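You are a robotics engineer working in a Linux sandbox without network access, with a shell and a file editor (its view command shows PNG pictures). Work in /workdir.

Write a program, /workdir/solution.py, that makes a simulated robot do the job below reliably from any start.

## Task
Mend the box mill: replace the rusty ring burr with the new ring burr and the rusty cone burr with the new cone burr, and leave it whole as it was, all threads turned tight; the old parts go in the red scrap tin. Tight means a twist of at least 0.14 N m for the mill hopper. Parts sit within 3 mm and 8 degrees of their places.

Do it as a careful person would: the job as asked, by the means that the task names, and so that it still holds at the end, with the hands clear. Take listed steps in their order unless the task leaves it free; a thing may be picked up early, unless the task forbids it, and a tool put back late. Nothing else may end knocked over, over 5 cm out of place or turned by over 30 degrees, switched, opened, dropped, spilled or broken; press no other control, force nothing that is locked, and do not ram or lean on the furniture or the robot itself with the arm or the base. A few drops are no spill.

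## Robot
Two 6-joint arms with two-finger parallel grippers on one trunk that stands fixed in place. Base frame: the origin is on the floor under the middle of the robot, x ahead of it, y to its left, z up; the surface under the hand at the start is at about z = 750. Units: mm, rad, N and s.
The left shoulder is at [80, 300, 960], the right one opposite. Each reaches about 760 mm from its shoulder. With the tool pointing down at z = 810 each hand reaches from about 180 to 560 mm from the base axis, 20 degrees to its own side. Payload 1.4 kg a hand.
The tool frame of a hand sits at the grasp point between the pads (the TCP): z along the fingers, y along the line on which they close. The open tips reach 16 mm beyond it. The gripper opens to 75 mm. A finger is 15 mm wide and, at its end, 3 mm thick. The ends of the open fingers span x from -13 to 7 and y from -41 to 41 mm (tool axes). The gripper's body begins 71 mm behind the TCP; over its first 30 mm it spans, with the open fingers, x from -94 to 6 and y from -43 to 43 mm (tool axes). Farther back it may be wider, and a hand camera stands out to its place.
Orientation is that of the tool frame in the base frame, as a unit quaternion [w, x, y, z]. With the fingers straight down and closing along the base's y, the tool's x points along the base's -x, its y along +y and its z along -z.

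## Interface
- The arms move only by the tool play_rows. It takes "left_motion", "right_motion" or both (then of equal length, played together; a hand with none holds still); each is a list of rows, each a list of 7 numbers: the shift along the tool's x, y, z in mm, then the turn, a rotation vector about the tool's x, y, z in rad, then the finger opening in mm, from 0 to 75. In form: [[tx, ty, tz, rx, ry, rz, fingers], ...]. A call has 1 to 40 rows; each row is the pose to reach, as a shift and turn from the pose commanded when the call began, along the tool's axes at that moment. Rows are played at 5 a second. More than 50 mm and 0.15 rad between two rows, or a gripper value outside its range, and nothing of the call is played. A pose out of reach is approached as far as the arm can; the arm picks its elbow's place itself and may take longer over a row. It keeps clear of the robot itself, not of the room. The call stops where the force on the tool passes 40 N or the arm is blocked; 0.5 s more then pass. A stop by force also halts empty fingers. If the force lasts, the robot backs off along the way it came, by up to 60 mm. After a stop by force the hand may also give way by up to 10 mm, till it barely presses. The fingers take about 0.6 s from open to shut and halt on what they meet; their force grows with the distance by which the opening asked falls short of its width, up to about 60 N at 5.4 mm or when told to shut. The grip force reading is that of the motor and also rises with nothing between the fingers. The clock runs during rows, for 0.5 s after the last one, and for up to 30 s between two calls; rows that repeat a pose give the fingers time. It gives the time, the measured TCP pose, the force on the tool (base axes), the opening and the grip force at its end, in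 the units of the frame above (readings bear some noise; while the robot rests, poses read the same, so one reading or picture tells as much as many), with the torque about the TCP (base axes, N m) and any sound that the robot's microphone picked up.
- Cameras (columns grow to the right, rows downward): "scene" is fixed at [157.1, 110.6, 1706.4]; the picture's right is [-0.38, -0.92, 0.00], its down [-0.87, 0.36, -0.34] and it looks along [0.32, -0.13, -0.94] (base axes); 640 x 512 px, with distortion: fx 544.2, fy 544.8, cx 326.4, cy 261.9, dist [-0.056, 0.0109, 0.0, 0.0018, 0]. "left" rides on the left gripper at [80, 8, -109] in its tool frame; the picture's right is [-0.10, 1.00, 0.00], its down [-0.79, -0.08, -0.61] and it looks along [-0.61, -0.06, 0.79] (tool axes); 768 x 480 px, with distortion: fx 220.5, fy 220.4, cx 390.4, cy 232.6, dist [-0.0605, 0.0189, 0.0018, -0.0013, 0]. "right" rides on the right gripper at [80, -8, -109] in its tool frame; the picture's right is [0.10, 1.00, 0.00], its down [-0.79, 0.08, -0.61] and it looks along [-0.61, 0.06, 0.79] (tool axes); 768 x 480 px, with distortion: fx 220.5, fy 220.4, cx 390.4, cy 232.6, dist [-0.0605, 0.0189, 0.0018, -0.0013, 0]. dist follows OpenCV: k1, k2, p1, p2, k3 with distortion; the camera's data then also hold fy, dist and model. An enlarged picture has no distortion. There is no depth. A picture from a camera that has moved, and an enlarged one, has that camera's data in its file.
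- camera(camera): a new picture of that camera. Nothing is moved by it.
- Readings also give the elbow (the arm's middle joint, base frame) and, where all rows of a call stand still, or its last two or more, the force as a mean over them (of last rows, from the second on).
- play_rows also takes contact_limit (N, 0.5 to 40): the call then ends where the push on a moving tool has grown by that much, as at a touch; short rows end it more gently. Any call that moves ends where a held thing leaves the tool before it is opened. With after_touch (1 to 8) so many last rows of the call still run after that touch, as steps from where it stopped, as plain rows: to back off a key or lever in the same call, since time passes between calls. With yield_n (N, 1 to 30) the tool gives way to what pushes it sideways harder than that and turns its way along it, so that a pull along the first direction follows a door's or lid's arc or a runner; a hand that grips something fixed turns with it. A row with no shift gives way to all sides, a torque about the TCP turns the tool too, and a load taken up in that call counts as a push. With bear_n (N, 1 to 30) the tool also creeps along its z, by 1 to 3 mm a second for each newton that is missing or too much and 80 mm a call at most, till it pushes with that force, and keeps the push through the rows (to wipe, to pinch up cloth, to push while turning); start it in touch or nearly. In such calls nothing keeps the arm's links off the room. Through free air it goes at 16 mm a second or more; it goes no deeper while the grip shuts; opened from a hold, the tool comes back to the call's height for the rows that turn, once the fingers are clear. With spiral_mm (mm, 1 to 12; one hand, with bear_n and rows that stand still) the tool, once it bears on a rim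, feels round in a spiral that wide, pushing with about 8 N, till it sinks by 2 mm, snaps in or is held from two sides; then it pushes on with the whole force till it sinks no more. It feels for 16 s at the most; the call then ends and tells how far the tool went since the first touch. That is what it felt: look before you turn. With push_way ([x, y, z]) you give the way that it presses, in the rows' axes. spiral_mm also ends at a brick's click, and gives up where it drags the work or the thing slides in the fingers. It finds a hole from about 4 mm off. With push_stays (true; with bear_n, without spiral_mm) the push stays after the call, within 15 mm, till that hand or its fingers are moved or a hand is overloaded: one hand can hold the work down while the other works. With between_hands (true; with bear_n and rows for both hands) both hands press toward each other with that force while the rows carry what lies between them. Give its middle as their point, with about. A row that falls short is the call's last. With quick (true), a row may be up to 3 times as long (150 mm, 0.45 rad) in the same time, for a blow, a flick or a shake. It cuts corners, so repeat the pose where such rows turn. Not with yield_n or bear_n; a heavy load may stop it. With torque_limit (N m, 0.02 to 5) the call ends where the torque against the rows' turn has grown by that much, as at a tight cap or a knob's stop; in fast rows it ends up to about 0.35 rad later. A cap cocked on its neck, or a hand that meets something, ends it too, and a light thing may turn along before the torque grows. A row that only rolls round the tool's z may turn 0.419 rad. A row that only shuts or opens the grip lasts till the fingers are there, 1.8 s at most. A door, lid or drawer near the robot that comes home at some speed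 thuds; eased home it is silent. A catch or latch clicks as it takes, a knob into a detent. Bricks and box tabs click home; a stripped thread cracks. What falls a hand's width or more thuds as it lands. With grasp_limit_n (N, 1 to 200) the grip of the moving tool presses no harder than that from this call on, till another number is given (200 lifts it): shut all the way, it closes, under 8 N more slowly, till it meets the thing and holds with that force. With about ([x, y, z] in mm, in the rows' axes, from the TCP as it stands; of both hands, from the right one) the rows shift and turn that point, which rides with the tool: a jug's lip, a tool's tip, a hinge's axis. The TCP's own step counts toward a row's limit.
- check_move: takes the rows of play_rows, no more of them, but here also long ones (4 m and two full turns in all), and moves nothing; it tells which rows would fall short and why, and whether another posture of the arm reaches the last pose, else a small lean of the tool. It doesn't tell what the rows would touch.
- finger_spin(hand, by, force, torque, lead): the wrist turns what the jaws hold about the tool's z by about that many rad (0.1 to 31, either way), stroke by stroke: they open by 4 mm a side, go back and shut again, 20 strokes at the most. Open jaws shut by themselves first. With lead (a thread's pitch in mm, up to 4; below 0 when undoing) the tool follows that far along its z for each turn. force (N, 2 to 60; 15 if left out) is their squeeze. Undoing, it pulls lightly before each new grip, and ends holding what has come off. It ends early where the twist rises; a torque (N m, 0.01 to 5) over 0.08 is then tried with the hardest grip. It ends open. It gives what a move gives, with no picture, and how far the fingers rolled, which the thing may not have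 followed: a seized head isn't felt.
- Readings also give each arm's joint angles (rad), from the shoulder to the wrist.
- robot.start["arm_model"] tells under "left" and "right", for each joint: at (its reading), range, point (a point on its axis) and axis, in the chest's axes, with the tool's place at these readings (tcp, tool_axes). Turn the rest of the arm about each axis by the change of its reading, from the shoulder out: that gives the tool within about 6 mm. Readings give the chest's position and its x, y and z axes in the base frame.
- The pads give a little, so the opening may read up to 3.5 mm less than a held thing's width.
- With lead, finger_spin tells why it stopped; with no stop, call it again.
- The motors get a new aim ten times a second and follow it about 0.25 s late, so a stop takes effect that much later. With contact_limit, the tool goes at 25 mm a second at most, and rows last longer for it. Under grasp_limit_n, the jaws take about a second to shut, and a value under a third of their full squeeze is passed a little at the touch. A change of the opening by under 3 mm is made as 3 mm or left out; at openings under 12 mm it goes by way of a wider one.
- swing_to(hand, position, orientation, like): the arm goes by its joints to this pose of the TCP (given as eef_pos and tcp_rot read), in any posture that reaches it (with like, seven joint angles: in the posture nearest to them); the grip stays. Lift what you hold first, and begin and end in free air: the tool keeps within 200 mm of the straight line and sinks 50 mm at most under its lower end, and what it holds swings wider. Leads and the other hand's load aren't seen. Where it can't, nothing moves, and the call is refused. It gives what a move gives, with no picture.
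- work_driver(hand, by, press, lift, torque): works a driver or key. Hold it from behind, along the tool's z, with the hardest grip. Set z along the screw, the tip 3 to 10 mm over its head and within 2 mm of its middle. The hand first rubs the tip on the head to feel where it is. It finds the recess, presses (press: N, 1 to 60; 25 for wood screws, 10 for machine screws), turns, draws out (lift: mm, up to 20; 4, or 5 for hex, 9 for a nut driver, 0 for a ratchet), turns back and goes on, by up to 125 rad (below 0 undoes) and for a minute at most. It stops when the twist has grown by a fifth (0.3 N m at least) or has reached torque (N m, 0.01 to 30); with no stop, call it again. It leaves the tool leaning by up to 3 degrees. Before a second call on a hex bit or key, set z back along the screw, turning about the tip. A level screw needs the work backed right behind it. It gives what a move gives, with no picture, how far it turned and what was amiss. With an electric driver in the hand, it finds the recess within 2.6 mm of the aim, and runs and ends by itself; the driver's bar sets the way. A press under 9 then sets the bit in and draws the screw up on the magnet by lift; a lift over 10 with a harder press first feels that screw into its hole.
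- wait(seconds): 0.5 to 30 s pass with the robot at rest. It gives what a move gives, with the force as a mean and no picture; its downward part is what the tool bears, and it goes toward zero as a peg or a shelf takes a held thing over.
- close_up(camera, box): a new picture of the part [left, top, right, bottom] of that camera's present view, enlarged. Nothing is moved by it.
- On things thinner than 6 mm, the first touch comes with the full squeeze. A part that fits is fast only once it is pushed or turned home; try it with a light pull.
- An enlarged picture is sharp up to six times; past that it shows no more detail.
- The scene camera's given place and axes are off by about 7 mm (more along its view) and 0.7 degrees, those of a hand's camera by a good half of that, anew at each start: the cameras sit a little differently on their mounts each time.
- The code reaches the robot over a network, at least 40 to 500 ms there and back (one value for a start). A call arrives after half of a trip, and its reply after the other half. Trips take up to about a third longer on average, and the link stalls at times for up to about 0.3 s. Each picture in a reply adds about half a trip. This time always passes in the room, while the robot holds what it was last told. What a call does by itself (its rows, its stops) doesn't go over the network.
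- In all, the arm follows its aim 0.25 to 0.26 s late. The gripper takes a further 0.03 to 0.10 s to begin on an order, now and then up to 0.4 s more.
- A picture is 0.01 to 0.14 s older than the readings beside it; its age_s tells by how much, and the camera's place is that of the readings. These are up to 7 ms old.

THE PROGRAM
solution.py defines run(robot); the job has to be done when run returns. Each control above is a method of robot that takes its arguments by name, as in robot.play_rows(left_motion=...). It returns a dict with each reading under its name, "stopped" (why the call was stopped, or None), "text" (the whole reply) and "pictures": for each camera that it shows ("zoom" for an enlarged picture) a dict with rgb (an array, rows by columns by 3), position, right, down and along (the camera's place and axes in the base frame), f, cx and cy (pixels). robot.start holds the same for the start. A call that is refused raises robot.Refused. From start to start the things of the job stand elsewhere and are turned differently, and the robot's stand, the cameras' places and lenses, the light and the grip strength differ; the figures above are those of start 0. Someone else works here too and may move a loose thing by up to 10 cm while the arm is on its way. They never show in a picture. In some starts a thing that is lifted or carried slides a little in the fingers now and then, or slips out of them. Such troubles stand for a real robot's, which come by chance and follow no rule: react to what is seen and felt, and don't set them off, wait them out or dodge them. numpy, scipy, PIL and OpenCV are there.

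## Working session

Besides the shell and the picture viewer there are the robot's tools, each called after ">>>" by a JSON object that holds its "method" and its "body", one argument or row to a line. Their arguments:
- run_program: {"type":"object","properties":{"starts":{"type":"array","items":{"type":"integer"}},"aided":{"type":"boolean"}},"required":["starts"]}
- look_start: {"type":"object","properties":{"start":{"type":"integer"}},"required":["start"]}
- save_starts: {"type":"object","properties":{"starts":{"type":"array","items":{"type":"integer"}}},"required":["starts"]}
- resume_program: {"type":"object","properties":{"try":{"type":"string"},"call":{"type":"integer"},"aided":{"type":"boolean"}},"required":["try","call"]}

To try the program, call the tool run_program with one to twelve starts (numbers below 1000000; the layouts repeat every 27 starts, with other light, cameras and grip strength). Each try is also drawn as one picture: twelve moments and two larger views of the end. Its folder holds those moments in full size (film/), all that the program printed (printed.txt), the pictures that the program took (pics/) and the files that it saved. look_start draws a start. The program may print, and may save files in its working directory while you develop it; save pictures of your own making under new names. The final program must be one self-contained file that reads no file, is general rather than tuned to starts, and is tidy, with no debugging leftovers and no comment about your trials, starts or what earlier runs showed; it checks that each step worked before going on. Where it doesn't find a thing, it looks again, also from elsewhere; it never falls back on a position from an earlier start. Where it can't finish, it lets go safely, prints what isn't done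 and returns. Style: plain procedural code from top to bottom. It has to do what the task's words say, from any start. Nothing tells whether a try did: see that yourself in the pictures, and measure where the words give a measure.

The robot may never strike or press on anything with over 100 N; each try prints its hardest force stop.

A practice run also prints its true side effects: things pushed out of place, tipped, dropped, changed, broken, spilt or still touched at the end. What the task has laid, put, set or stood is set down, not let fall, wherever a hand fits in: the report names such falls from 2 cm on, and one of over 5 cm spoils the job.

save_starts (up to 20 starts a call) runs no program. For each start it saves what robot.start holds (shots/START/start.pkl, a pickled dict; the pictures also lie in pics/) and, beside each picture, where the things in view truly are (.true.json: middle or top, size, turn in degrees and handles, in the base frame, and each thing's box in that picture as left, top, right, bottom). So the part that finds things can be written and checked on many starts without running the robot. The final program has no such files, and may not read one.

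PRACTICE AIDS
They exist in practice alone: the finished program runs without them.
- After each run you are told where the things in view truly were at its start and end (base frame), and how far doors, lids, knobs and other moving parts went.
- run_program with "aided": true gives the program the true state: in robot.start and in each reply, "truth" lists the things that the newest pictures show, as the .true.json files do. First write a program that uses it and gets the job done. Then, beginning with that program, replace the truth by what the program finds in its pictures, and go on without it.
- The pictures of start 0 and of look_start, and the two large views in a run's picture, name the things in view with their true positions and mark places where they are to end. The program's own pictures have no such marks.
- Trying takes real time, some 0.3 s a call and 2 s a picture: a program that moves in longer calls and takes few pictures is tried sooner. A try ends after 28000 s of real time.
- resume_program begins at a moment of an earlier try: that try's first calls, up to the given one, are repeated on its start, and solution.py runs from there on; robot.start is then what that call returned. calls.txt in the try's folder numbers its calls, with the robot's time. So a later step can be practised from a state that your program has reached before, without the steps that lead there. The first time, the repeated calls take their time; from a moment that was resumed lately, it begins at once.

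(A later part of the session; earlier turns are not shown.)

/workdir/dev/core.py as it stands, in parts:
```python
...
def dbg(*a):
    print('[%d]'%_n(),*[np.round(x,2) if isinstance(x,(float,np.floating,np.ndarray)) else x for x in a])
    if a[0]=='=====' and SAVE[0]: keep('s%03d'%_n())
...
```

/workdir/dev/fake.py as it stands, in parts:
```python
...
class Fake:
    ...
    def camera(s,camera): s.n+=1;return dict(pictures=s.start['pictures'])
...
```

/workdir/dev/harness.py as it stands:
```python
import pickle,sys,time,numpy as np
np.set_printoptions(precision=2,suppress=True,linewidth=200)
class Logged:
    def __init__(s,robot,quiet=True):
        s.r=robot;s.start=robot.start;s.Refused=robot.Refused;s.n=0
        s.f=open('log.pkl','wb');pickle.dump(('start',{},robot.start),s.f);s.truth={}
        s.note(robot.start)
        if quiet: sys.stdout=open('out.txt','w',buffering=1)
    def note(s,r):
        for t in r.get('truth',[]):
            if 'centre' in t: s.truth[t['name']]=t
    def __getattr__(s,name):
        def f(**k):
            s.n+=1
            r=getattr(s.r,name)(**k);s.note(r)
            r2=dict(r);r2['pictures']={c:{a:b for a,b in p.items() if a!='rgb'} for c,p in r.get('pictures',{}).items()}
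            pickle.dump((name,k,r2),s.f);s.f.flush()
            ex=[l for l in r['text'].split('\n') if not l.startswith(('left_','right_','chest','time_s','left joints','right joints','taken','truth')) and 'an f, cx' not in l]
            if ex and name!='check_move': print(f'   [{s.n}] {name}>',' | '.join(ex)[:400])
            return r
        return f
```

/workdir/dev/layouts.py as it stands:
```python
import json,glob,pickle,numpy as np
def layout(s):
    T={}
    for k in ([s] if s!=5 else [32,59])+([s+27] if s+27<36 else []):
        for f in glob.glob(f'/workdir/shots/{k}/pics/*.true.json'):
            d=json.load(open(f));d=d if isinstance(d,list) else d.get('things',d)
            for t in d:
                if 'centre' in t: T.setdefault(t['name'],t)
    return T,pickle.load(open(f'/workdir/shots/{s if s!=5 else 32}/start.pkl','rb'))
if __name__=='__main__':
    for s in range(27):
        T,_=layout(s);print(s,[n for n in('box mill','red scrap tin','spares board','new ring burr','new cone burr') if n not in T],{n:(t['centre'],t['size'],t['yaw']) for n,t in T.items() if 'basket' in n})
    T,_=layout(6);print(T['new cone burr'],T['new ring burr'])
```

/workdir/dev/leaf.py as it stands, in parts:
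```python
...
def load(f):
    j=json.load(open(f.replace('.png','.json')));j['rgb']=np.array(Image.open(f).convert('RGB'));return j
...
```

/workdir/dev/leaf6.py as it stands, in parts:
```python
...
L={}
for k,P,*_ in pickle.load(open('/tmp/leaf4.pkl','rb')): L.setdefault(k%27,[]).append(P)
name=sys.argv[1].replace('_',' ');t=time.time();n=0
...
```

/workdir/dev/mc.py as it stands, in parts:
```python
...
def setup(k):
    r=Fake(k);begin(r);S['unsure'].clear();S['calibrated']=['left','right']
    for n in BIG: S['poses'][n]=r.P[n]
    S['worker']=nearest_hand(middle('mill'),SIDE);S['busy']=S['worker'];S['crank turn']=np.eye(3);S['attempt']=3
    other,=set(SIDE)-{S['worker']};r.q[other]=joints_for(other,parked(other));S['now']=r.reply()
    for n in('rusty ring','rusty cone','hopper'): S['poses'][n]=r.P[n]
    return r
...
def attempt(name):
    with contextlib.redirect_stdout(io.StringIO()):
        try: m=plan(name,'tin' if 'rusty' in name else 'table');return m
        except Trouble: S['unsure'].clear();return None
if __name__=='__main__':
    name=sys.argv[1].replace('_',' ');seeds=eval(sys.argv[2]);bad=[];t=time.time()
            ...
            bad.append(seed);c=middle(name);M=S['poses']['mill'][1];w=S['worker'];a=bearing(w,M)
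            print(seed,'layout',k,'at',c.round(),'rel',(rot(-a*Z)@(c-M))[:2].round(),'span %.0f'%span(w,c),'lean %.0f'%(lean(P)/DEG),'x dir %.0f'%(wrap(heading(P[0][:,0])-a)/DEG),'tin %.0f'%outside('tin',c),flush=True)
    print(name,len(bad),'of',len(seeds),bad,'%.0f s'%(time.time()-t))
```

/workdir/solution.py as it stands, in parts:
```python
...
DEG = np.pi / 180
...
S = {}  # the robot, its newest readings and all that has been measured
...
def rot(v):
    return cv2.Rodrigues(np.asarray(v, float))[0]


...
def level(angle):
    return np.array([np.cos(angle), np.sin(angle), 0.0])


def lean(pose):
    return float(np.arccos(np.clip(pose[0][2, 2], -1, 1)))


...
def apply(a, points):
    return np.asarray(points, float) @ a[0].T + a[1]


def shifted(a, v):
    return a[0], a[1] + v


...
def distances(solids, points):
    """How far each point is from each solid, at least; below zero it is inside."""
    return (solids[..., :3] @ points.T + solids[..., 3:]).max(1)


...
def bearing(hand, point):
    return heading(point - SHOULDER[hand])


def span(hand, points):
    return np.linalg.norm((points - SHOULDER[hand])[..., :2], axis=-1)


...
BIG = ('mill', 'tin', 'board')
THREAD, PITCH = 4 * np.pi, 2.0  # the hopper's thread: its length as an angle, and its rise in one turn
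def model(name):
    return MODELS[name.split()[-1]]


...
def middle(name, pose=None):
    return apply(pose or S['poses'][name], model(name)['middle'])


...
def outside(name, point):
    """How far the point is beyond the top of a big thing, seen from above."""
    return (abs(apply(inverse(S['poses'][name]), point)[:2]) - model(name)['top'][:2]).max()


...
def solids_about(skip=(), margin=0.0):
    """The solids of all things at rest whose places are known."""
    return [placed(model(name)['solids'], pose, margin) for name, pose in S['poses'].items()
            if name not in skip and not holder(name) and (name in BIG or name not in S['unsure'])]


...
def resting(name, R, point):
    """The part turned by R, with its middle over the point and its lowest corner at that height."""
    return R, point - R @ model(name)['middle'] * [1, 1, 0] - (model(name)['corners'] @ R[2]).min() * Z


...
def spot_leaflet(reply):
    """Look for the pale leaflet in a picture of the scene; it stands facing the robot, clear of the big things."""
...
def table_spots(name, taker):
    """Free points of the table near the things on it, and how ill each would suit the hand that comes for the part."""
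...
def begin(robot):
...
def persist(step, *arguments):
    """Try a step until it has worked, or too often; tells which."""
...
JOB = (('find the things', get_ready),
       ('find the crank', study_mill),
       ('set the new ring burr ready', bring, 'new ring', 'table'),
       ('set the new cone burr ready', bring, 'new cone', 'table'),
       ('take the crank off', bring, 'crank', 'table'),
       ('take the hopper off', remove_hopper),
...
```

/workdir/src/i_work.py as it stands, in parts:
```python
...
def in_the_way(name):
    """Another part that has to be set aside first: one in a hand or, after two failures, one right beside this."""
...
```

```bash
cd /workdir/dev; cat > sol_resume.py <<'E'
# practice only: rebuilds the program's state in the middle of an earlier try, then goes on from there
import sys; sys.path.insert(0,'/workdir/dev')
import core
from core import *
from harness import Logged
from layouts import layout
def up(x,y,yaw=0,z=750): return rot(yaw*DEG*Z),np.array([x,y,z],float)
CASES={
 197:dict(step=5,lost='hopper',thread=THREAD+.6,busy='right',parts={'new ring':up(319,-16),'new cone':up(284,-429,0,766),'crank':up(378,-190,-90)}),
 214:dict(step=4,lost='crank',thread=0,busy='left',parts={'new ring':up(272,57),'new cone':up(250,-64)})}
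def run(robot):
    R=Logged(robot);now=R.wait(seconds=.5);k=197 if now['right_eef_pos'][1]>-200 else 214;c=CASES[k]
    R.start={**now,'pictures':{n:R.camera(camera=n)['pictures'][n] for n in('left','right','scene')}}
    begin(R);T,st=layout(k%27);tp=lambda n:up(*T[n]['centre'][:2],T[n]['yaw'])
    S['poses'].update(mill=tp('box mill'),tin=tp('red scrap tin'),board=tp('spares board'));S['unsure'].clear();S['busy']=c['busy'];S['crank turn']=np.eye(3)
    for n,z in(('rusty ring',85),('rusty cone',85),('hopper',85)): S['poses'][n]=shifted(S['poses']['mill'],z*Z)
    S['thread']=c['thread'];S['poses'][c['lost']]=shifted(S['poses']['mill'],170*Z);S['unsure'].add(c['lost'])
    spot_leaflet(st);assert persist(get_ready);S['poses'].update(c['parts'])
    for what,*step in JOB[c['step']:c['step']+c.get('steps',9)]:
        dbg('=====',what,S['now']['time_s'])
        if not persist(*step): print('NOT DONE',what);break
    persist(stand_back)
E
cat > mc3.py <<'E'
# how often a fallen part has no plan, with the other parts standing about
from mc import *
L={}
for k,P,*_ in pickle.load(open('/tmp/leaf4.pkl','rb')): L.setdefault(k%27,[]).append(P)
def scene(name,seed):
    rng=np.random.default_rng(seed);k=int(rng.integers(27));r=setup(k);S['poses']['leaflet']=L[k][int(rng.integers(len(L[k])))]
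    S['poses']['crank']=r.P['crank'];M=S['poses']['mill'][1]
    for o in ('new ring','new cone','crank','hopper'):
        if o==name or (o,name)==('hopper','crank'): continue
        pts,costs=table_spots(o,S['worker']);S['poses'][o]=rot(rng.uniform(0,7)*Z),pts[np.argmin(costs+rng.uniform(0,.5,len(costs)))]
    if name!='crank': S['thread']=THREAD
    while True:
        p=M+abs(rng.normal(0,130))*level(rng.uniform(0,7));u=rng.random()
        if name=='crank': R=rot((rng.choice([93,-93]) if u<.7 else 0 if u<.85 else 180)*DEG*X)@rot((8*DEG if u>=.85 else 0)*Y)
        else: R=rot(model(name)['tilts'][1 if u<.7 else 0 if u<.85 else 2]*DEG*Y)
        P=resting(name,rot(rng.uniform(0,7)*Z)@R,p);c=model(name)['corners'];c=((c[:,None]+c)/2).reshape(-1,3) if name!='crank' else c
        if distances(np.vstack(solids_about([name])),apply(P,c)+Z).min()>0 and all(outside(b,p)>0 for b in BIG): break
    S['poses'][name]=P;return k,P
if __name__=='__main__':
    name=sys.argv[1].replace('_',' ');t=time.time();bad=[];n=0;aside=0
    for seed in range(10000):
        if time.time()-t>float(sys.argv[2]): break
        k,P=scene(name,seed);n+=1
        if attempt(name): continue
        with contextlib.redirect_stdout(io.StringIO()): o=in_the_way(name)
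        if o:
            S['poses'].pop(o)
            if attempt(name): aside+=1;continue
        bad.append(seed);c=middle(name);M=S['poses']['mill'][1];w=S['worker'];a=bearing(w,M)
        print(seed,'layout',k,'at',c.round(),'rel',(rot(-a*Z)@(c-M))[:2].round(),'spans %.0f %.0f'%(span('left',c),span('right',c)),'lean %.0f'%(lean(P)/DEG),'mill %.0f tin %.0f'%(outside('mill',c),outside('tin',c)),o,flush=True)
    print(name,len(bad),'of',n,'aside',aside,bad)
E
export OMP_NUM_THREADS=1 OPENBLAS_NUM_THREADS=1; (for n in crank hopper new_cone new_ring; do nice python3 mc3.py $n 240; done > /tmp/mc3.txt 2>&1 &) ; cp sol_resume.py ../solution.py
```

```text
(no output)
```

>>> {"method": "resume_program", "body": {
  "try": "044_start214",
  "call": 136,
  "aided": true
}}

```text
start 214: the program ran to its end; ended at 1059 s after 295 calls; force stops 0; side effects: none; picture: runs/045_start214/film.png
truly, at the start (base frame, mm): box mill middle [450.0, 246.0, 826.0], turned -109.0 degrees; new ring burr middle [455.0, -212.0, 776.0], turned -10.0 degrees; new cone burr middle [457.0, -302.0, 783.0], turned -9.0 degrees; mill hopper middle [450.0, 246.0, 860.0], turned -109.0 degrees; mill crank middle [438.0, 214.0, 906.0], turned -109.0 degrees; rusty ring burr middle [450.0, 246.0, 845.0], turned -109.0 degrees; rusty cone burr middle [450.0, 246.0, 852.0], turned -109.0 degrees; red scrap tin top [404.0, -26.0, 754.0], turned 34.0 degrees; spares board middle [438.0, -250.0, 758.0], turned -90.0 degrees; red scrap tin middle [404.0, -26.0, 764.0], turned 34.0 degrees; shallow washing basket middle [360.0, 640.0, 772.0], turned 0.0 degrees; blue gym shorts middle [370.0, 648.0, 785.0], its own corners (two of the hem, then the upper outer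 ends) [[401.0, 691.0, 755.0], [303.0, 671.0, 755.0], [304.0, 709.0, 774.0], [380.0, 758.0, 756.0]], the middle of its top edge [284.0, 646.0, 807.0], 21% lying open; box mill leaflet middle [760.0, -50.0, 883.0], turned -90.0 degrees
truly, at the end (base frame, mm): box mill middle [450.0, 246.0, 826.0], turned -109.0 degrees; new ring burr middle [452.0, 401.0, 760.0], turned 68.0 degrees; new cone burr middle [250.0, -64.0, 767.0], turned 21.0 degrees; mill hopper middle [450.0, 246.0, 860.0], turned -109.0 degrees; mill crank middle [451.0, 411.0, 760.0], turned 21.0 degrees; rusty ring burr middle [450.0, 246.0, 845.0], turned -109.0 degrees; rusty cone burr middle [450.0, 246.0, 852.0], turned -109.0 degrees; red scrap tin top [404.0, -26.0, 754.0], turned 34.0 degrees; blue gym shorts middle [370.0, 648.0, 785.0], its own corners (two of the hem, then the upper outer ends) [[401.0, 691.0, 755.0], [303.0, 671.0, 755.0], [304.0, 709.0, 774.0], [380.0, 758.0, 756.0]], the middle of its top edge [284.0, 646.0, 807.0], 21% lying open; shallow washing basket middle [360.0, 640.0, 772.0], turned 0.0 degrees; spares board middle [438.0, -250.0, 758.0], turned -90.0 degrees
```

>>> {"method": "resume_program", "body": {
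  "try": "044_start197",
  "call": 259,
  "aided": true
}}

```text
start 197: the program crashed; ended at 1012 s after 221 calls; force stops 0; side effects: none; picture: runs/046_start197/film.png
truly, at the start (base frame, mm): box mill middle [479.0, -53.0, 826.0], turned -128.0 degrees; new ring burr middle [385.0, -405.0, 770.0], turned -141.0 degrees; new cone burr middle [284.0, -429.0, 783.0], turned -98.0 degrees; mill hopper middle [479.0, -53.0, 860.0], turned -128.0 degrees; mill crank middle [458.0, -80.0, 906.0], turned -128.0 degrees; rusty ring burr middle [479.0, -53.0, 845.0], turned -128.0 degrees; rusty cone burr middle [479.0, -53.0, 852.0], turned -128.0 degrees; red scrap tin top [542.0, -258.0, 754.0], turned 6.0 degrees; spares board middle [310.0, -380.0, 758.0], turned -135.0 degrees; red scrap tin middle [542.0, -258.0, 764.0], turned 6.0 degrees; box mill leaflet middle [679.0, -466.0, 883.0], turned -135.0 degrees
truly, at the end (base frame, mm): box mill middle [479.0, -53.0, 826.0], turned -128.0 degrees; new ring burr middle [319.0, -16.0, 760.0], turned -36.0 degrees; new cone burr middle [284.0, -429.0, 783.0], turned -98.0 degrees; mill hopper middle [593.0, 38.0, 779.0], turned -159.0 degrees; mill crank middle [378.0, -224.0, 765.0], turned -90.0 degrees; rusty ring burr middle [478.0, -54.0, 845.0], turned -128.0 degrees; rusty cone burr middle [479.0, -53.0, 852.0], turned -128.0 degrees; red scrap tin top [542.0, -258.0, 754.0], turned 6.0 degrees; spares board middle [310.0, -380.0, 758.0], turned -135.0 degrees; red scrap tin middle [542.0, -258.0, 764.0], turned 6.0 degrees; box mill leaflet middle [679.0, -466.0, 883.0], turned -135.0 degrees
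truly, parts that move: green mailer right front ear turns from 90 (shut) to 0 (open) degrees: -0 at the start, -0 to -0 on the way, -0 at the end; green mailer front wall turns from 90 (shut) to 0 (open) degrees: 0 at the start, 0 to 0 on the way, 0 at the end
Traceback (most recent call last):
  File "solution.py", line 18, in run
    spot_leaflet(st);assert persist(get_ready);S['poses'].update(c['parts'])
                            ~~~~~~~^^^^^^^^^^^
AssertionError
```

```bash
cd /workdir; cp dev/solution_044.py solution.py; cat /tmp/mc3.txt; for d in $(ls -d runs/04[5-9]*); do echo == $d; grep -E "=====|Trouble|PLAN|NOT DONE|offsets|Error" $d/out.txt | cut -c1-170; done
```

```text
44 layout 18 at [482. 155. 762.] rel [ 92. -65.] spans 446 621 lean 93 mill 56 tin 57 None
98 layout 9 at [130. 200. 760.] rel [-290.  -85.] spans 122 505 lean 0 mill 207 tin 308 None
109 layout 14 at [595. 225. 760.] rel [77. 37.] spans 540 749 lean 0 mill 33 tin 143 None
117 layout 3 at [660. 114. 762.] rel [123. -30.] spans 629 729 lean 93 mill 62 tin 201 None
120 layout 8 at [700. -11. 766.] rel [212. -76.] spans 712 702 lean 172 mill 118 tin 175 None
crank 5 of 122 aside 1 [44, 98, 109, 117, 120]
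0 layout 22 at [612. 255. 780.] rel [117.  12.] spans 554 783 lean 90 mill 56 tin 255 None
12 layout 16 at [601. 206. 780.] rel [134.  64.] spans 549 740 lean 90 mill 92 tin 156 None
15 layout 25 at [598. 253. 780.] rel [145.  27.] spans 540 771 lean 90 mill 86 tin 247 None
92 layout 12 at [685. 234. 780.] rel [183.  92.] spans 629 823 lean 90 mill 151 tin 241 None
102 layout 11 at [207. 257. 780.] rel [-274.  -78.] spans 153 576 lean 90 mill 224 tin 244 None
107 layout 2 at [603. 437. 780.] rel [90. 51.] spans 560 915 lean 90 mill 44 tin 184 None
135 layout 12 at [713. 204. 780.] rel [218.  69.] spans 660 825 lean 90 mill 166 tin 246 None
144 layout 8 at [422.  23. 780.] rel [-10.  94.] spans 456 485 lean 90 mill 40 tin 238 None
155 layout 3 at [679. 179. 780.] rel [125.  38.] spans 631 783 lean 90 mill 59 tin 265 None
162 layout 14 at [692. 269. 780.] rel [162. 101.] spans 632 850 lean 90 mill 139 tin 238 None
168 layout 10 at [800. 413. 775.] rel [292. 196.] spans 748 1027 lean 0 mill 288 tin 365 None
hopper 11 of 177 aside 0 [0, 12, 15, 92, 102, 107, 135, 144, 155, 162, 168]
11 layout 3 at [721. 280. 760.] rel [140. 146.] spans 661 879 lean 96 mill 151 tin 371 None
13 layout 24 at [620. 237. 760.] rel [103.   6.] spans 564 776 lean 96 mill 41 tin 138 None
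14 layout 4 at [130. -20. 767.] rel [-215.  193.] spans 328 288 lean 0 mill 231 tin 226 None
15 layout 25 at [543. 257. 767.] rel [90. 23.] spans 485 737 lean 180 mill 33 tin 204 None
18 layout 24 at [594. 174. 760.] rel [ 84. -60.] spans 549 714 lean 96 mill 43 tin 80 None
20 layout 24 at [653. 324. 760.] rel [124.  96.] spans 593 861 lean 96 mill 104 tin 219 None
22 layout 20 at [673.  26. 760.] rel [ 184. -270.] spans 672 694 lean 96 mill 246 tin 106 None
32 layout 23 at [177. 350. 760.] rel [-290.   61.] spans 128 660 lean 96 mill 185 tin 375 None
42 layout 2 at [584. 415. 760.] rel [68. 32.] spans 537 887 lean 96 mill 16 tin 168 None
45 layout 24 at [572. 182. 760.] rel [ 61. -55.] spans 526 703 lean 96 mill 27 tin 91 None
47 layout 2 at [626. 523. 760.] rel [126. 132.] spans 608 999 lean 96 mill 131 tin 247 None
48 layout 3 at [608.  45. 760.] rel [  90. -110.] spans 605 648 lean 96 mill 89 tin 115 None
54 layout 8 at [572. -24. 760.] rel [ 95. -22.] spans 605 582 lean 96 mill 29 tin 176 None
56 layout 9 at [625. 204. 760.] rel [195.  12.] spans 573 757 lean 96 mill 89 tin 178 None
57 layout 1 at [578. 293. 760.] rel [95.  9.] spans 518 787 lean 96 mill 43 tin 185 None
77 layout 1 at [473. 369. 760.] rel [-11.  82.] spans 419 786 lean 96 mill 31 tin 275 None
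79 layout 2 at [635. 380. 760.] rel [113. -11.] spans 581 890 lean 96 mill 45 tin 183 None
80 layout 24 at [634. 311. 760.] rel [107.  80.] spans 575 838 lean 96 mill 82 tin 209 None
86 layout 25 at [628.  81. 760.] rel [ 199. -139.] spans 609 684 lean 96 mill 171 tin 176 None
92 layout 12 at [424. 147. 760.] rel [-48. -58.] spans 395 577 lean 96 mill 22 tin 113 None
93 layout 25 at [559. 288. 760.] rel [102.  56.] spans 499 771 lean 96 mill 38 tin 235 None
106 layout 14 at [463. 268. 760.] rel [-61.  52.] spans 404 696 lean 96 mill 28 tin 176 hopper
new cone 22 of 110 aside 6 [11, 13, 14, 15, 18, 20, 22, 32, 42, 45, 47, 48, 54, 56, 57, 77, 79, 80, 86, 92, 93, 106]
1 layout 12 at [650. 161. 771.] rel [167.  12.] spans 606 749 lean 90 mill 91 tin 169 None
6 layout 12 at [527. 105. 771.] rel [ 62. -73.] spans 506 618 lean 90 mill 45 tin 37 None
12 layout 16 at [562. 196. 771.] rel [100.  43.] spans 513 706 lean 90 mill 55 tin 121 None
13 layout 24 at [582. 303. 771.] rel [56. 66.] spans 522 797 lean 90 mill 30 tin 209 None
28 layout 17 at [778. 323. 760.] rel [260. 149.] spans 718 951 lean 180 mill 220 tin 295 None
40 layout 15 at [553. 199. 760.] rel [103.  35.] spans 503 701 lean 180 mill 58 tin 61 None
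42 layout 2 at [634. 425. 771.] rel [119.  34.] spans 588 925 lean 90 mill 49 tin 205 None
46 layout 13 at [162. 319. 771.] rel [-269.   59.] spans 104 627 lean 90 mill 223 tin 275 None
51 layout 10 at [632. 579. 771.] rel [107. 343.] spans 637 1049 lean 90 mill 240 tin 510 None
53 layout 20 at [574. 360. 771.] rel [83. 64.] spans 518 837 lean 90 mill 41 tin 237 None
56 layout 9 at [209. 103. 771.] rel [-195. -165.] spans 247 430 lean 90 mill 202 tin 183 None
64 layout 13 at [854. 343. 760.] rel [354. 362.] spans 796 1022 lean 180 mill 403 tin 346 None
70 layout 17 at [794. 248. 771.] rel [289.  78.] spans 736 916 lean 90 mill 178 tin 285 None
80 layout 24 at [738. 362. 771.] rel [204. 144.] spans 681 947 lean 90 mill 197 tin 243 None
87 layout 16 at [600.  87. 771.] rel [168. -51.] spans 581 664 lean 90 mill 106 tin 76 None
94 layout 1 at [681. 303. 771.] rel [198.  23.] spans 621 866 lean 90 mill 147 tin 181 None
97 layout 3 at [826. 310. 771.] rel [234. 200.] spans 766 979 lean 90 mill 254 tin 457 None
108 layout 0 at [511. 148. 771.] rel [ 60. -65.] spans 476 636 lean 90 mill 28 tin 68 None
112 layout 5 at [444. 381. 771.] rel [-41.  80.] spans 393 782 lean 90 mill 37 tin 218 None
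117 layout 3 at [692. 229. 771.] rel [125.  89.] spans 636 824 lean 90 mill 98 tin 312 None
new ring 20 of 121 aside 2 [1, 6, 12, 13, 28, 40, 42, 46, 51, 53, 56, 64, 70, 80, 87, 94, 97, 108, 112, 117]
== runs/045_start214
[7] offsets left [-0.03  0.38  0.33  1.71 -0.57  0.43] miss 0.03 [440.92 243.3  749.98]
[9] offsets left [ 0.01 -0.04  0.81  1.73 -0.42  1.7 ] miss 1.22 [438.94 244.58 750.07]
[11] offsets left [ 0.   -0.02  0.73  1.63 -0.35  2.24] miss 1.94 [439.48 244.29 750.12]
[13] offsets left [-0.   -0.05  0.76  1.64 -0.37  2.17] miss 2.25 [439.37 243.87 750.18]
[17] offsets right [-0.   -0.25 -0.25 -2.28 -1.08  0.3 ] miss 0.07 [ 451.   -247.29  750.07]
[19] offsets right [-0.01 -0.11 -0.5  -2.19 -1.28 -0.22] miss 0.4 [ 451.42 -247.01  750.05]
[21] offsets right [-0.   -0.23 -0.3  -2.4  -1.32 -0.66] miss 0.98 [ 451.88 -246.86  749.87]
[28] offsets right [ 0.   -0.23 -0.29 -2.29 -1.14 -0.26] miss 1.62 [ 450.91 -247.39  749.75]
[35] ===== take the crank off 296.6
[56] PLAN crank right -> table 3.87 slant 40 | from [444. -13. 776.] tilt 43 q [ 2.01 -0.23  1.64  0.05] | to [366. 130. 776.] tilt 30 q [ 0.92  1.03  2.11 -1.61] lean 10
Trouble: the crank is not where it was
Trouble: no hand can move the crank
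[119] PLAN new ring left -> table 2.77 slant 5 | from [273.  57. 777.] tilt 5 q [1.91 0.65 1.51 0.85] | to [381. 119. 777.] tilt 5 q [ 1.52  0.85  1.6  -0.35] lean 0
[119] PLAN new ring left -> table 2.77 slant 5 | from [273.  57. 777.] tilt 5 q [1.91 0.65 1.51 0.85] | to [381. 119. 777.] tilt 5 q [ 1.52  0.85  1.6  -0.35] lean 0
[129] PLAN new ring left -> table 1.12 slant 5 | from [257.  54. 819.] tilt 6 q [1.91 0.77 1.5  0.87] | to [380. 122. 778.] tilt 5 q [ 1.53  0.85  1.63 -0.34] lean 0
[136] PLAN crank right -> table 6.06 slant 45 | from [292.  53. 772.] tilt 48 q [ 2.2  -0.24  1.01 -0.64] | to [278.  30. 784.] tilt 27 q [1.69 0.78 1.13 1.38] lean 18
Trouble: the crank is not where it was
[158] PLAN new ring left -> table 2.26 slant 10 | from [378. 122. 780.] tilt 11 q [ 1.87  0.47  1.5  -0.41] | to [279.  62. 777.] tilt 10 q [ 2.07  0.39  1.51 -0.44] lean
[158] PLAN new ring left -> table 2.26 slant 10 | from [378. 122. 780.] tilt 11 q [ 1.87  0.47  1.5  -0.41] | to [279.  62. 777.] tilt 10 q [ 2.07  0.39  1.51 -0.44] lean
[165] PLAN new ring left -> table 1.01 slant 10 | from [377. 121. 816.] tilt 11 q [ 1.83  0.59  1.5  -0.41] | to [281.  63. 777.] tilt 10 q [ 2.08  0.37  1.53 -0.44] lean
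[173] PLAN crank right -> table 4.41 slant 55 | from [360. 147. 770.] tilt 35 q [1.45 0.25 1.79 0.27] | to [361.  96. 776.] tilt 37 q [ 0.92  1.12  2.23 -1.38] lean 18
Trouble: the crank is not where it was
[198] PLAN new ring left -> table 2.3 slant 10 | from [279.  62. 780.] tilt 11 q [ 2.09  0.37  1.5  -0.38] | to [438. 399. 777.] tilt 10 q [1.73 0.52 1.6  0.09] lean 0
[198] PLAN new ring left -> table 2.3 slant 10 | from [279.  62. 780.] tilt 11 q [ 2.09  0.37  1.5  -0.38] | to [438. 399. 777.] tilt 10 q [1.73 0.52 1.6  0.09] lean 0
[206] PLAN new ring left -> table 0.96 slant 10 | from [279.  61. 819.] tilt 11 q [ 2.04  0.52  1.49 -0.39] | to [439. 401. 778.] tilt 10 q [1.72 0.53 1.62 0.08] lean 0
[214] PLAN crank left -> side 3.29 slant 90 | from [282.  98. 774.] tilt 3 q [ 2.07  0.48  1.58 -0.49] | to [337. 139. 774.] tilt 0 q [ 1.89  0.6   1.58 -0.19] lean 90
Trouble: the crank is not where it was
Trouble: the left hand has no view of a place
Trouble: the left hand has no view of a place
Trouble: the left hand has no view of a place
NOT DONE take the crank off
== runs/046_start197
Trouble: the views of the mill do not agree
Trouble: the mill is nowhere to be seen
Trouble: the mill is nowhere to be seen
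Trouble: the mill is nowhere to be seen
Trouble: the views of the mill do not agree
Trouble: the views of the mill do not agree
Trouble: the mill is nowhere to be seen
Trouble: the mill is nowhere to be seen
```

```bash
cd /workdir; md5sum solution.py; grep -vE "^\s+\[[0-9]+\] (play_rows|close_up|camera|wait)" runs/046_start197/out.txt | head -40 | cut -c1-200; echo; grep -vE "^\s+\[[0-9]+\] (play_rows|close_up|camera|wait)" runs/045_start214/out.txt | sed -n '/PLAN new ring/,$p' | grep -vE "candidates" | head -60 | cut -c1-200; ls runs/046_start197/fits/*.jpg | head; ls runs/045_start214/fits/*.jpg | xargs -n1 basename | tr '\n' ' '
```

```text
e4ca15191dfb6e9f115c5eac9400717a  solution.py
[4] leaflet 1.58 [651.27 -52.42 750.  ]
[4] travel left [422.34 249.83 967.38] rise 0 margin 30 rows 11
[6] mount left 0.85 [-4.26 -3.65  4.34]
[7]   rough mill 0.21 moved [-37.2  -3.8 -18.8  -2.3  -2.2 -19.8] at [412.8 242.2 731.2]
Trouble: the views of the mill do not agree
[8]   spot mill 0.51 1.01 [497.04 -46.89 760.69] 1.12
[8]   spot mill 0.42 1.0 [ 537.99 -110.79  781.21] 6.24
[8]   spot mill 0.38 0.99 [465.19 -31.82 771.31] 7.46
[8]   spot mill 0.34 1.0 [ 446.82 -124.93  771.58] 4.47
[8]   spot mill 0.76 0.14 [768.74 324.51 707.09] 3.55
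[8]   spot mill 0.32 1.0 [499.19 -84.75 747.8 ] 4.37
[9]   rough mill 0.52 moved [ 0.8 -0.9 -0.7 -0.5  0.5 -0.3] at [497.9 -47.8 760. ]
[9] travel left [ 350.  300. 1000.] rise 0 margin 30 rows 7
[11]   spot mill 0.58 1.0 [497.24 -44.43 762.32] 0.27
[11]   spot mill 0.33 1.01 [476.29 -76.05 752.99] 3.13
[11]   spot mill 0.36 1.01 [632.69 364.81 724.02] 2.26
[11]   spot mill 0.31 0.99 [423.94 -39.18 753.34] 3.69
[11]   spot mill 0.3 1.01 [483.11 434.41 771.43] 0.98
[11]   spot mill 0.38 1.0 [542.99 472.96 764.26] 5.12
[12]   rough mill 0.52 moved [ 1.6 -1.2 -0.  -1.6  0.1  0.7] at [498.8 -45.7 762.3]
[12] travel left [ 314.5   439.03 1000.  ] rise 0 margin 30 rows 7
[13] travel right [ 350. -300. 1000.] rise 0 margin 30 rows 11
[15]   spot mill 0.5 1.0 [516.41 -50.52 739.12] 2.04
[15]   spot mill 0.41 1.0 [ 570.62 -277.94  730.5 ] 3.77
[15]   spot mill 0.37 1.01 [ 496.96 -269.4   744.23] 1.52
[15]   spot mill 0.32 0.69 [ 285.61 -350.84  779.99] 4.38
[15]   spot mill 0.39 1.0 [ 459.45 -109.58  760.98] 2.06
[15]   spot mill 0.39 1.01 [360.6   84.37 745.35] 3.4
[15] travel right [ 281.8  -486.82 1000.  ] rise 0 margin 30 rows 10
[17]   spot mill 0.76 0.94 [ 461.91 -107.65  769.91] 4.89
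[17]   spot mill 0.51 0.73 [  53.45 -633.66  792.16] 7.12
[17]   spot mill 0.49 0.94 [  88.44 -668.35  797.68] 7.36
[17]   spot mill 0.31 1.01 [ 473.32 -309.56  741.74] 3.45
[17]   spot mill 0.31 0.38 [ 120.76 -742.94  749.6 ] 2.73
[17]   spot mill 0.37 1.01 [ 294.06 -408.96  763.02] 2.74
[17] travel right [ 281.8  -113.18 1000.  ] rise 0 margin 30 rows 15
[19]   spot mill 0.65 1.0 [489.87 -35.2  770.11] 3.73
[19]   spot mill 0.38 1.01 [ 563.63 -233.8   726.94] 4.9
[19]   spot mill 0.33 1.01 [ 482.9  -241.05  738.13] 1.33
[19]   spot mill 0.34 1.01 [ 562.46 -365.24  756.54] 0.99

[119] PLAN new ring left -> table 2.77 slant 5 | from [273.  57. 777.] tilt 5 q [1.91 0.65 1.51 0.85] | to [381. 119. 777.] tilt 5 q [ 1.52  0.85  1.6  -0.35] lean 0
[119] PLAN new ring left -> table 2.77 slant 5 | from [273.  57. 777.] tilt 5 q [1.91 0.65 1.51 0.85] | to [381. 119. 777.] tilt 5 q [ 1.52  0.85  1.6  -0.35] lean 0
[119] travel left [272.86  57.15 817.46] rise 0 margin 30 rows 10
[121]   measure new ring 0.77 moved [-12.9  -4.3   2.9  -0.7  -0.1   0. ] at [259.1  52.7 752.9]
[121] travel left [259.79  53.75 820.35] rise 0 margin 30 rows 4
[123]   measure new ring 0.8 moved [-1.5 -0.7  0.5 -0.1  0.1 -0. ] at [257.5  52.1 753.4]
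[126]     shut new ring middle [257.5  52.2 763.4] lean 1 | true [272.0, 55.0, 760.0] y56.0 t1 F [-0.8, 0.8, 1.9] w 42.9
[129]   held new ring 0.71 moved [ 0.3 -1.6 -0.6 -1.4  0.1 -0. ] at [258.1  52.  790.8]
[129] PLAN new ring left -> table 1.12 slant 5 | from [257.  54. 819.] tilt 6 q [1.91 0.77 1.5  0.87] | to [380. 122. 778.] tilt 5 q [ 1.53  0.85  1.63 -0.34] lean 0
[129] travel left [380.3  121.69 818.49] rise 25 margin 30 rows 12
[131]   held new ring 0.58 moved [-0.  -0.  -0.1 -0.1  0.1 -0. ] at [381.3 115.4 792.6]
[133]     down new ring middle [379.  120.3 761.2] lean 0 | true [392.0, 122.0, 760.0] y-5.0 t1 F [-2.2, 0.9, 0.9] w 42.9
[136]   measure new ring 0.76 moved [-1.  -0.1  2.4 -0.8  0.2  0. ] at [379.  119.9 752.4]
[136]     left new ring middle [379.1 120.  762.4] lean 1 | true [392.0, 122.0, 760.0] y-5.0 t0 F [-0.1, -1.1, -2.1] w 61.8
[136] PLAN crank right -> table 6.06 slant 45 | from [292.  53. 772.] tilt 48 q [ 2.2  -0.24  1.01 -0.64] | to [278.  30. 784.] tilt 27 q [1.69 0.78 1.13 1.38] lean 18
[136] travel left [ 314.5   439.03 1000.  ] rise 0 margin 30 rows 21
[137] travel right [291.73  52.86 811.94] rise 0 margin 30 rows 27
[145]   measure crank 0.18 moved [-16.2  -3.2   4.7  -4.    3.   -0.8] at [206.7  73.  768.2]
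Trouble: the crank is not where it was
[146] travel right [ 314.5  -439.03 1000.  ] rise 0 margin 30 rows 25
[148] travel left [244.49 106.35 915.34] rise 0 margin 30 rows 26
[151] travel left [192.1   96.87 915.34] rise 0 margin 30 rows 16
[153] travel left [216.29 112.68 915.34] rise 0 margin 30 rows 10
[155] travel left [378.39 140.45 837.91] rise 0 margin 30 rows 10
[157]   measure crank 0.76 moved [0.  3.6 3.5 1.4 1.  0.6] at [376.7 160.8 761.6]
[158]   scrutiny crank 0.69 mottled 0.09 [388.17 131.38 762.07] 89.71
[158] PLAN new ring left -> table 2.26 slant 10 | from [378. 122. 780.] tilt 11 q [ 1.87  0.47  1.5  -0.41] | to [279.  62. 777.] tilt 10 q [ 2.07  0.39  1.51 -0.44] lean 0
[158] PLAN new ring left -> table 2.26 slant 10 | from [378. 122. 780.] tilt 11 q [ 1.87  0.47  1.5  -0.41] | to [279.  62. 777.] tilt 10 q [ 2.07  0.39  1.51 -0.44] lean 0
[158] travel left [378.39 121.93 819.71] rise 0 margin 30 rows 4
[160]   measure new ring 0.78 moved [ 0.  -2.3 -1.5 -0.2 -0.2  0. ] at [379.1 117.6 750.9]
[162]     shut new ring middle [379.1 117.8 760.9] lean 1 | true [390.0, 121.0, 760.0] y-6.0 t0 F [1.1, -1.3, 1.2] w 42.9
[165]   held new ring 0.59 moved [-1.4 -0.5 -0.3 -0.6  0.8 -0. ] at [376.6 117.8 788.6]
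[165] PLAN new ring left -> table 1.01 slant 10 | from [377. 121. 816.] tilt 11 q [ 1.83  0.59  1.5  -0.41] | to [281.  63. 777.] tilt 10 q [ 2.08  0.37  1.53 -0.44] lean 0
[165] travel left [280.59  62.68 816.94] rise 0 margin 30 rows 6
[167]   held new ring 0.71 moved [-0.  -0.1 -0.2 -0.3  0.2 -0. ] at [279.9  58.9 791.3]
[170]     down new ring middle [279.7  60.4 762.2] lean 0 | true [292.0, 64.0, 760.0] y-26.0 t1 F [-1.3, 1.0, 4.3] w 42.9
[173]   measure new ring 0.8 moved [-0.8 -0.8  2.8 -1.5  0.2 -0. ] at [279.2  59.2 752.8]
[173]     left new ring middle [279.3  59.5 762.8] lean 2 | true [292.0, 64.0, 760.0] y-26.0 t0 F [0.8, 0.1, -0.8] w 62.2
[173] PLAN crank right -> table 4.41 slant 55 | from [360. 147. 770.] tilt 35 q [1.45 0.25 1.79 0.27] | to [361.  96. 776.] tilt 37 q [ 0.92  1.12  2.23 -1.38] lean 18
[173] travel left [ 314.5   439.03 1000.  ] rise 0 margin 30 rows 23
[175] travel right [359.94 147.89 809.85] rise 0 margin 30 rows 30
[183]   measure crank 0.07 moved [23.  24.8  2.  -0.4 -1.1  0.8] at [399.7 185.6 763.6]
Trouble: the crank is not where it was
[185] travel right [ 314.5  -439.03 1000.  ] rise 0 margin 30 rows 28
[187] travel left [411.12 230.17 976.81] rise 0 margin 30 rows 10
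[189]   rough mill 0.91 moved [-0.3 -1.6  0.4  0.1  0.1  0. ] at [439.4 242.5 750.4]
[189] travel left [346.39 182.23 915.34] rise 0 margin 30 rows 14
[191] travel left [356.24 129.9  915.34] rise 0 margin 30 rows 16
[193] travel left [340.26 153.98 915.34] rise 0 margin 30 rows 10
[195] travel left [278.56  72.95 840.41] rise 0 margin 30 rows 8
[197]   measure crank 0.67 moved [-1.7 -1.4 -0.2 -1.4  0.9 -0.8] at [292.3 100.4 761.5]
[198]   scrutiny crank 0.59 mottled 0.1 [292.06  68.77 762.6 ] 91.59
[198] PLAN new ring left -> table 2.3 slant 10 | from [279.  62. 780.] tilt 11 q [ 2.09  0.37  1.5  -0.38] | to [438. 399. 777.] tilt 10 q [1.73 0.52 1.6  0.09] lean 0
[198] PLAN new ring left -> table 2.3 slant 10 | from [279.  62. 780.] tilt 11 q [ 2.09  0.37  1.5  -0.38] | to [438. 399. 777.] tilt 10 q [1.73 0.52 1.6  0.09] lean 0
[198] travel left [279.19  61.77 820.08] rise 0 margin 30 rows 11
[200]   measure new ring 0.82 moved [-0.   0.2 -0.5 -0.   0.1 -0. ] at [279.2  59.4 752.3]
[203]     shut new ring middle [279.3  59.7 762.3] lean 2 | true [291.0, 63.0, 760.0] y-24.0 t1 F [0.5, -1.3, 1.2] w 42.9
[206]   held new ring 0.7 moved [-1.2 -0.9 -0.2 -0.6  0.9 -0. ] at [277.5  59.4 791.1]
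[206] PLAN new ring left -> table 0.96 slant 10 | from [279.  61. 819.] tilt 11 q [ 2.04  0.52  1.49 -0.39] | to [439. 401. 778.] tilt 10 q [1.72 0.53 1.62 0.08] lean 0
[206] travel left [438.83 400.98 817.6 ] rise 150 margin 30 rows 25
runs/046_start197/fits/007_rough_mill.jpg
runs/046_start197/fits/009_rough_mill.jpg
runs/046_start197/fits/012_rough_mill.jpg
runs/046_start197/fits/020_rough_mill.jpg
runs/046_start197/fits/031_rough_mill.jpg
runs/046_start197/fits/032_rough_mill.jpg
runs/046_start197/fits/035_rough_mill.jpg
runs/046_start197/fits/042_rough_mill.jpg
runs/046_start197/fits/050_rough_mill.jpg
runs/046_start197/fits/058_rough_mill.jpg
007_rough_mill.jpg 009_rough_mill.jpg 011_rough_mill.jpg 013_rough_mill.jpg 017_rough_board.jpg 019_rough_board.jpg 021_rough_board.jpg 028_rough_board.jpg 035_rough_tin.jpg 038_rough_mill.jpg 046_measure_crank.jpg 049_measure_crank.jpg 052_measure_crank.jpg 055_measure_crank.jpg 065_measure_tin.jpg 071_measure_crank.jpg 080_rough_tin.jpg 100_measure_crank.jpg 118_measure_crank.jpg 121_measure_new_ring.jpg 123_measure_new_ring.jpg 129_held_new_ring.jpg 131_held_new_ring.jpg 136_measure_new_ring.jpg 145_measure_crank.jpg 157_measure_crank.jpg 160_measure_new_ring.jpg 165_held_new_ring.jpg 167_held_new_ring.jpg 173_measure_new_ring.jpg 183_measure_crank.jpg 189_rough_mill.jpg 197_measure_crank.jpg 200_measure_new_ring.jpg 206_held_new_ring.jpg 209_held_new_ring.jpg 214_measure_new_ring.jpg 217_measure_crank.jpg 226_measure_crank.jpg 229_measure_crank.jpg 238_measure_crank.jpg 249_measure_crank.jpg 252_measure_crank.jpg 255_measure_crank.jpg 264_measure_crank.jpg 274_measure_crank.jpg 277_measure_crank.jpg 280_measure_crank.jpg 283_measure_crank.jpg 292_measure_crank.jpg 
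```

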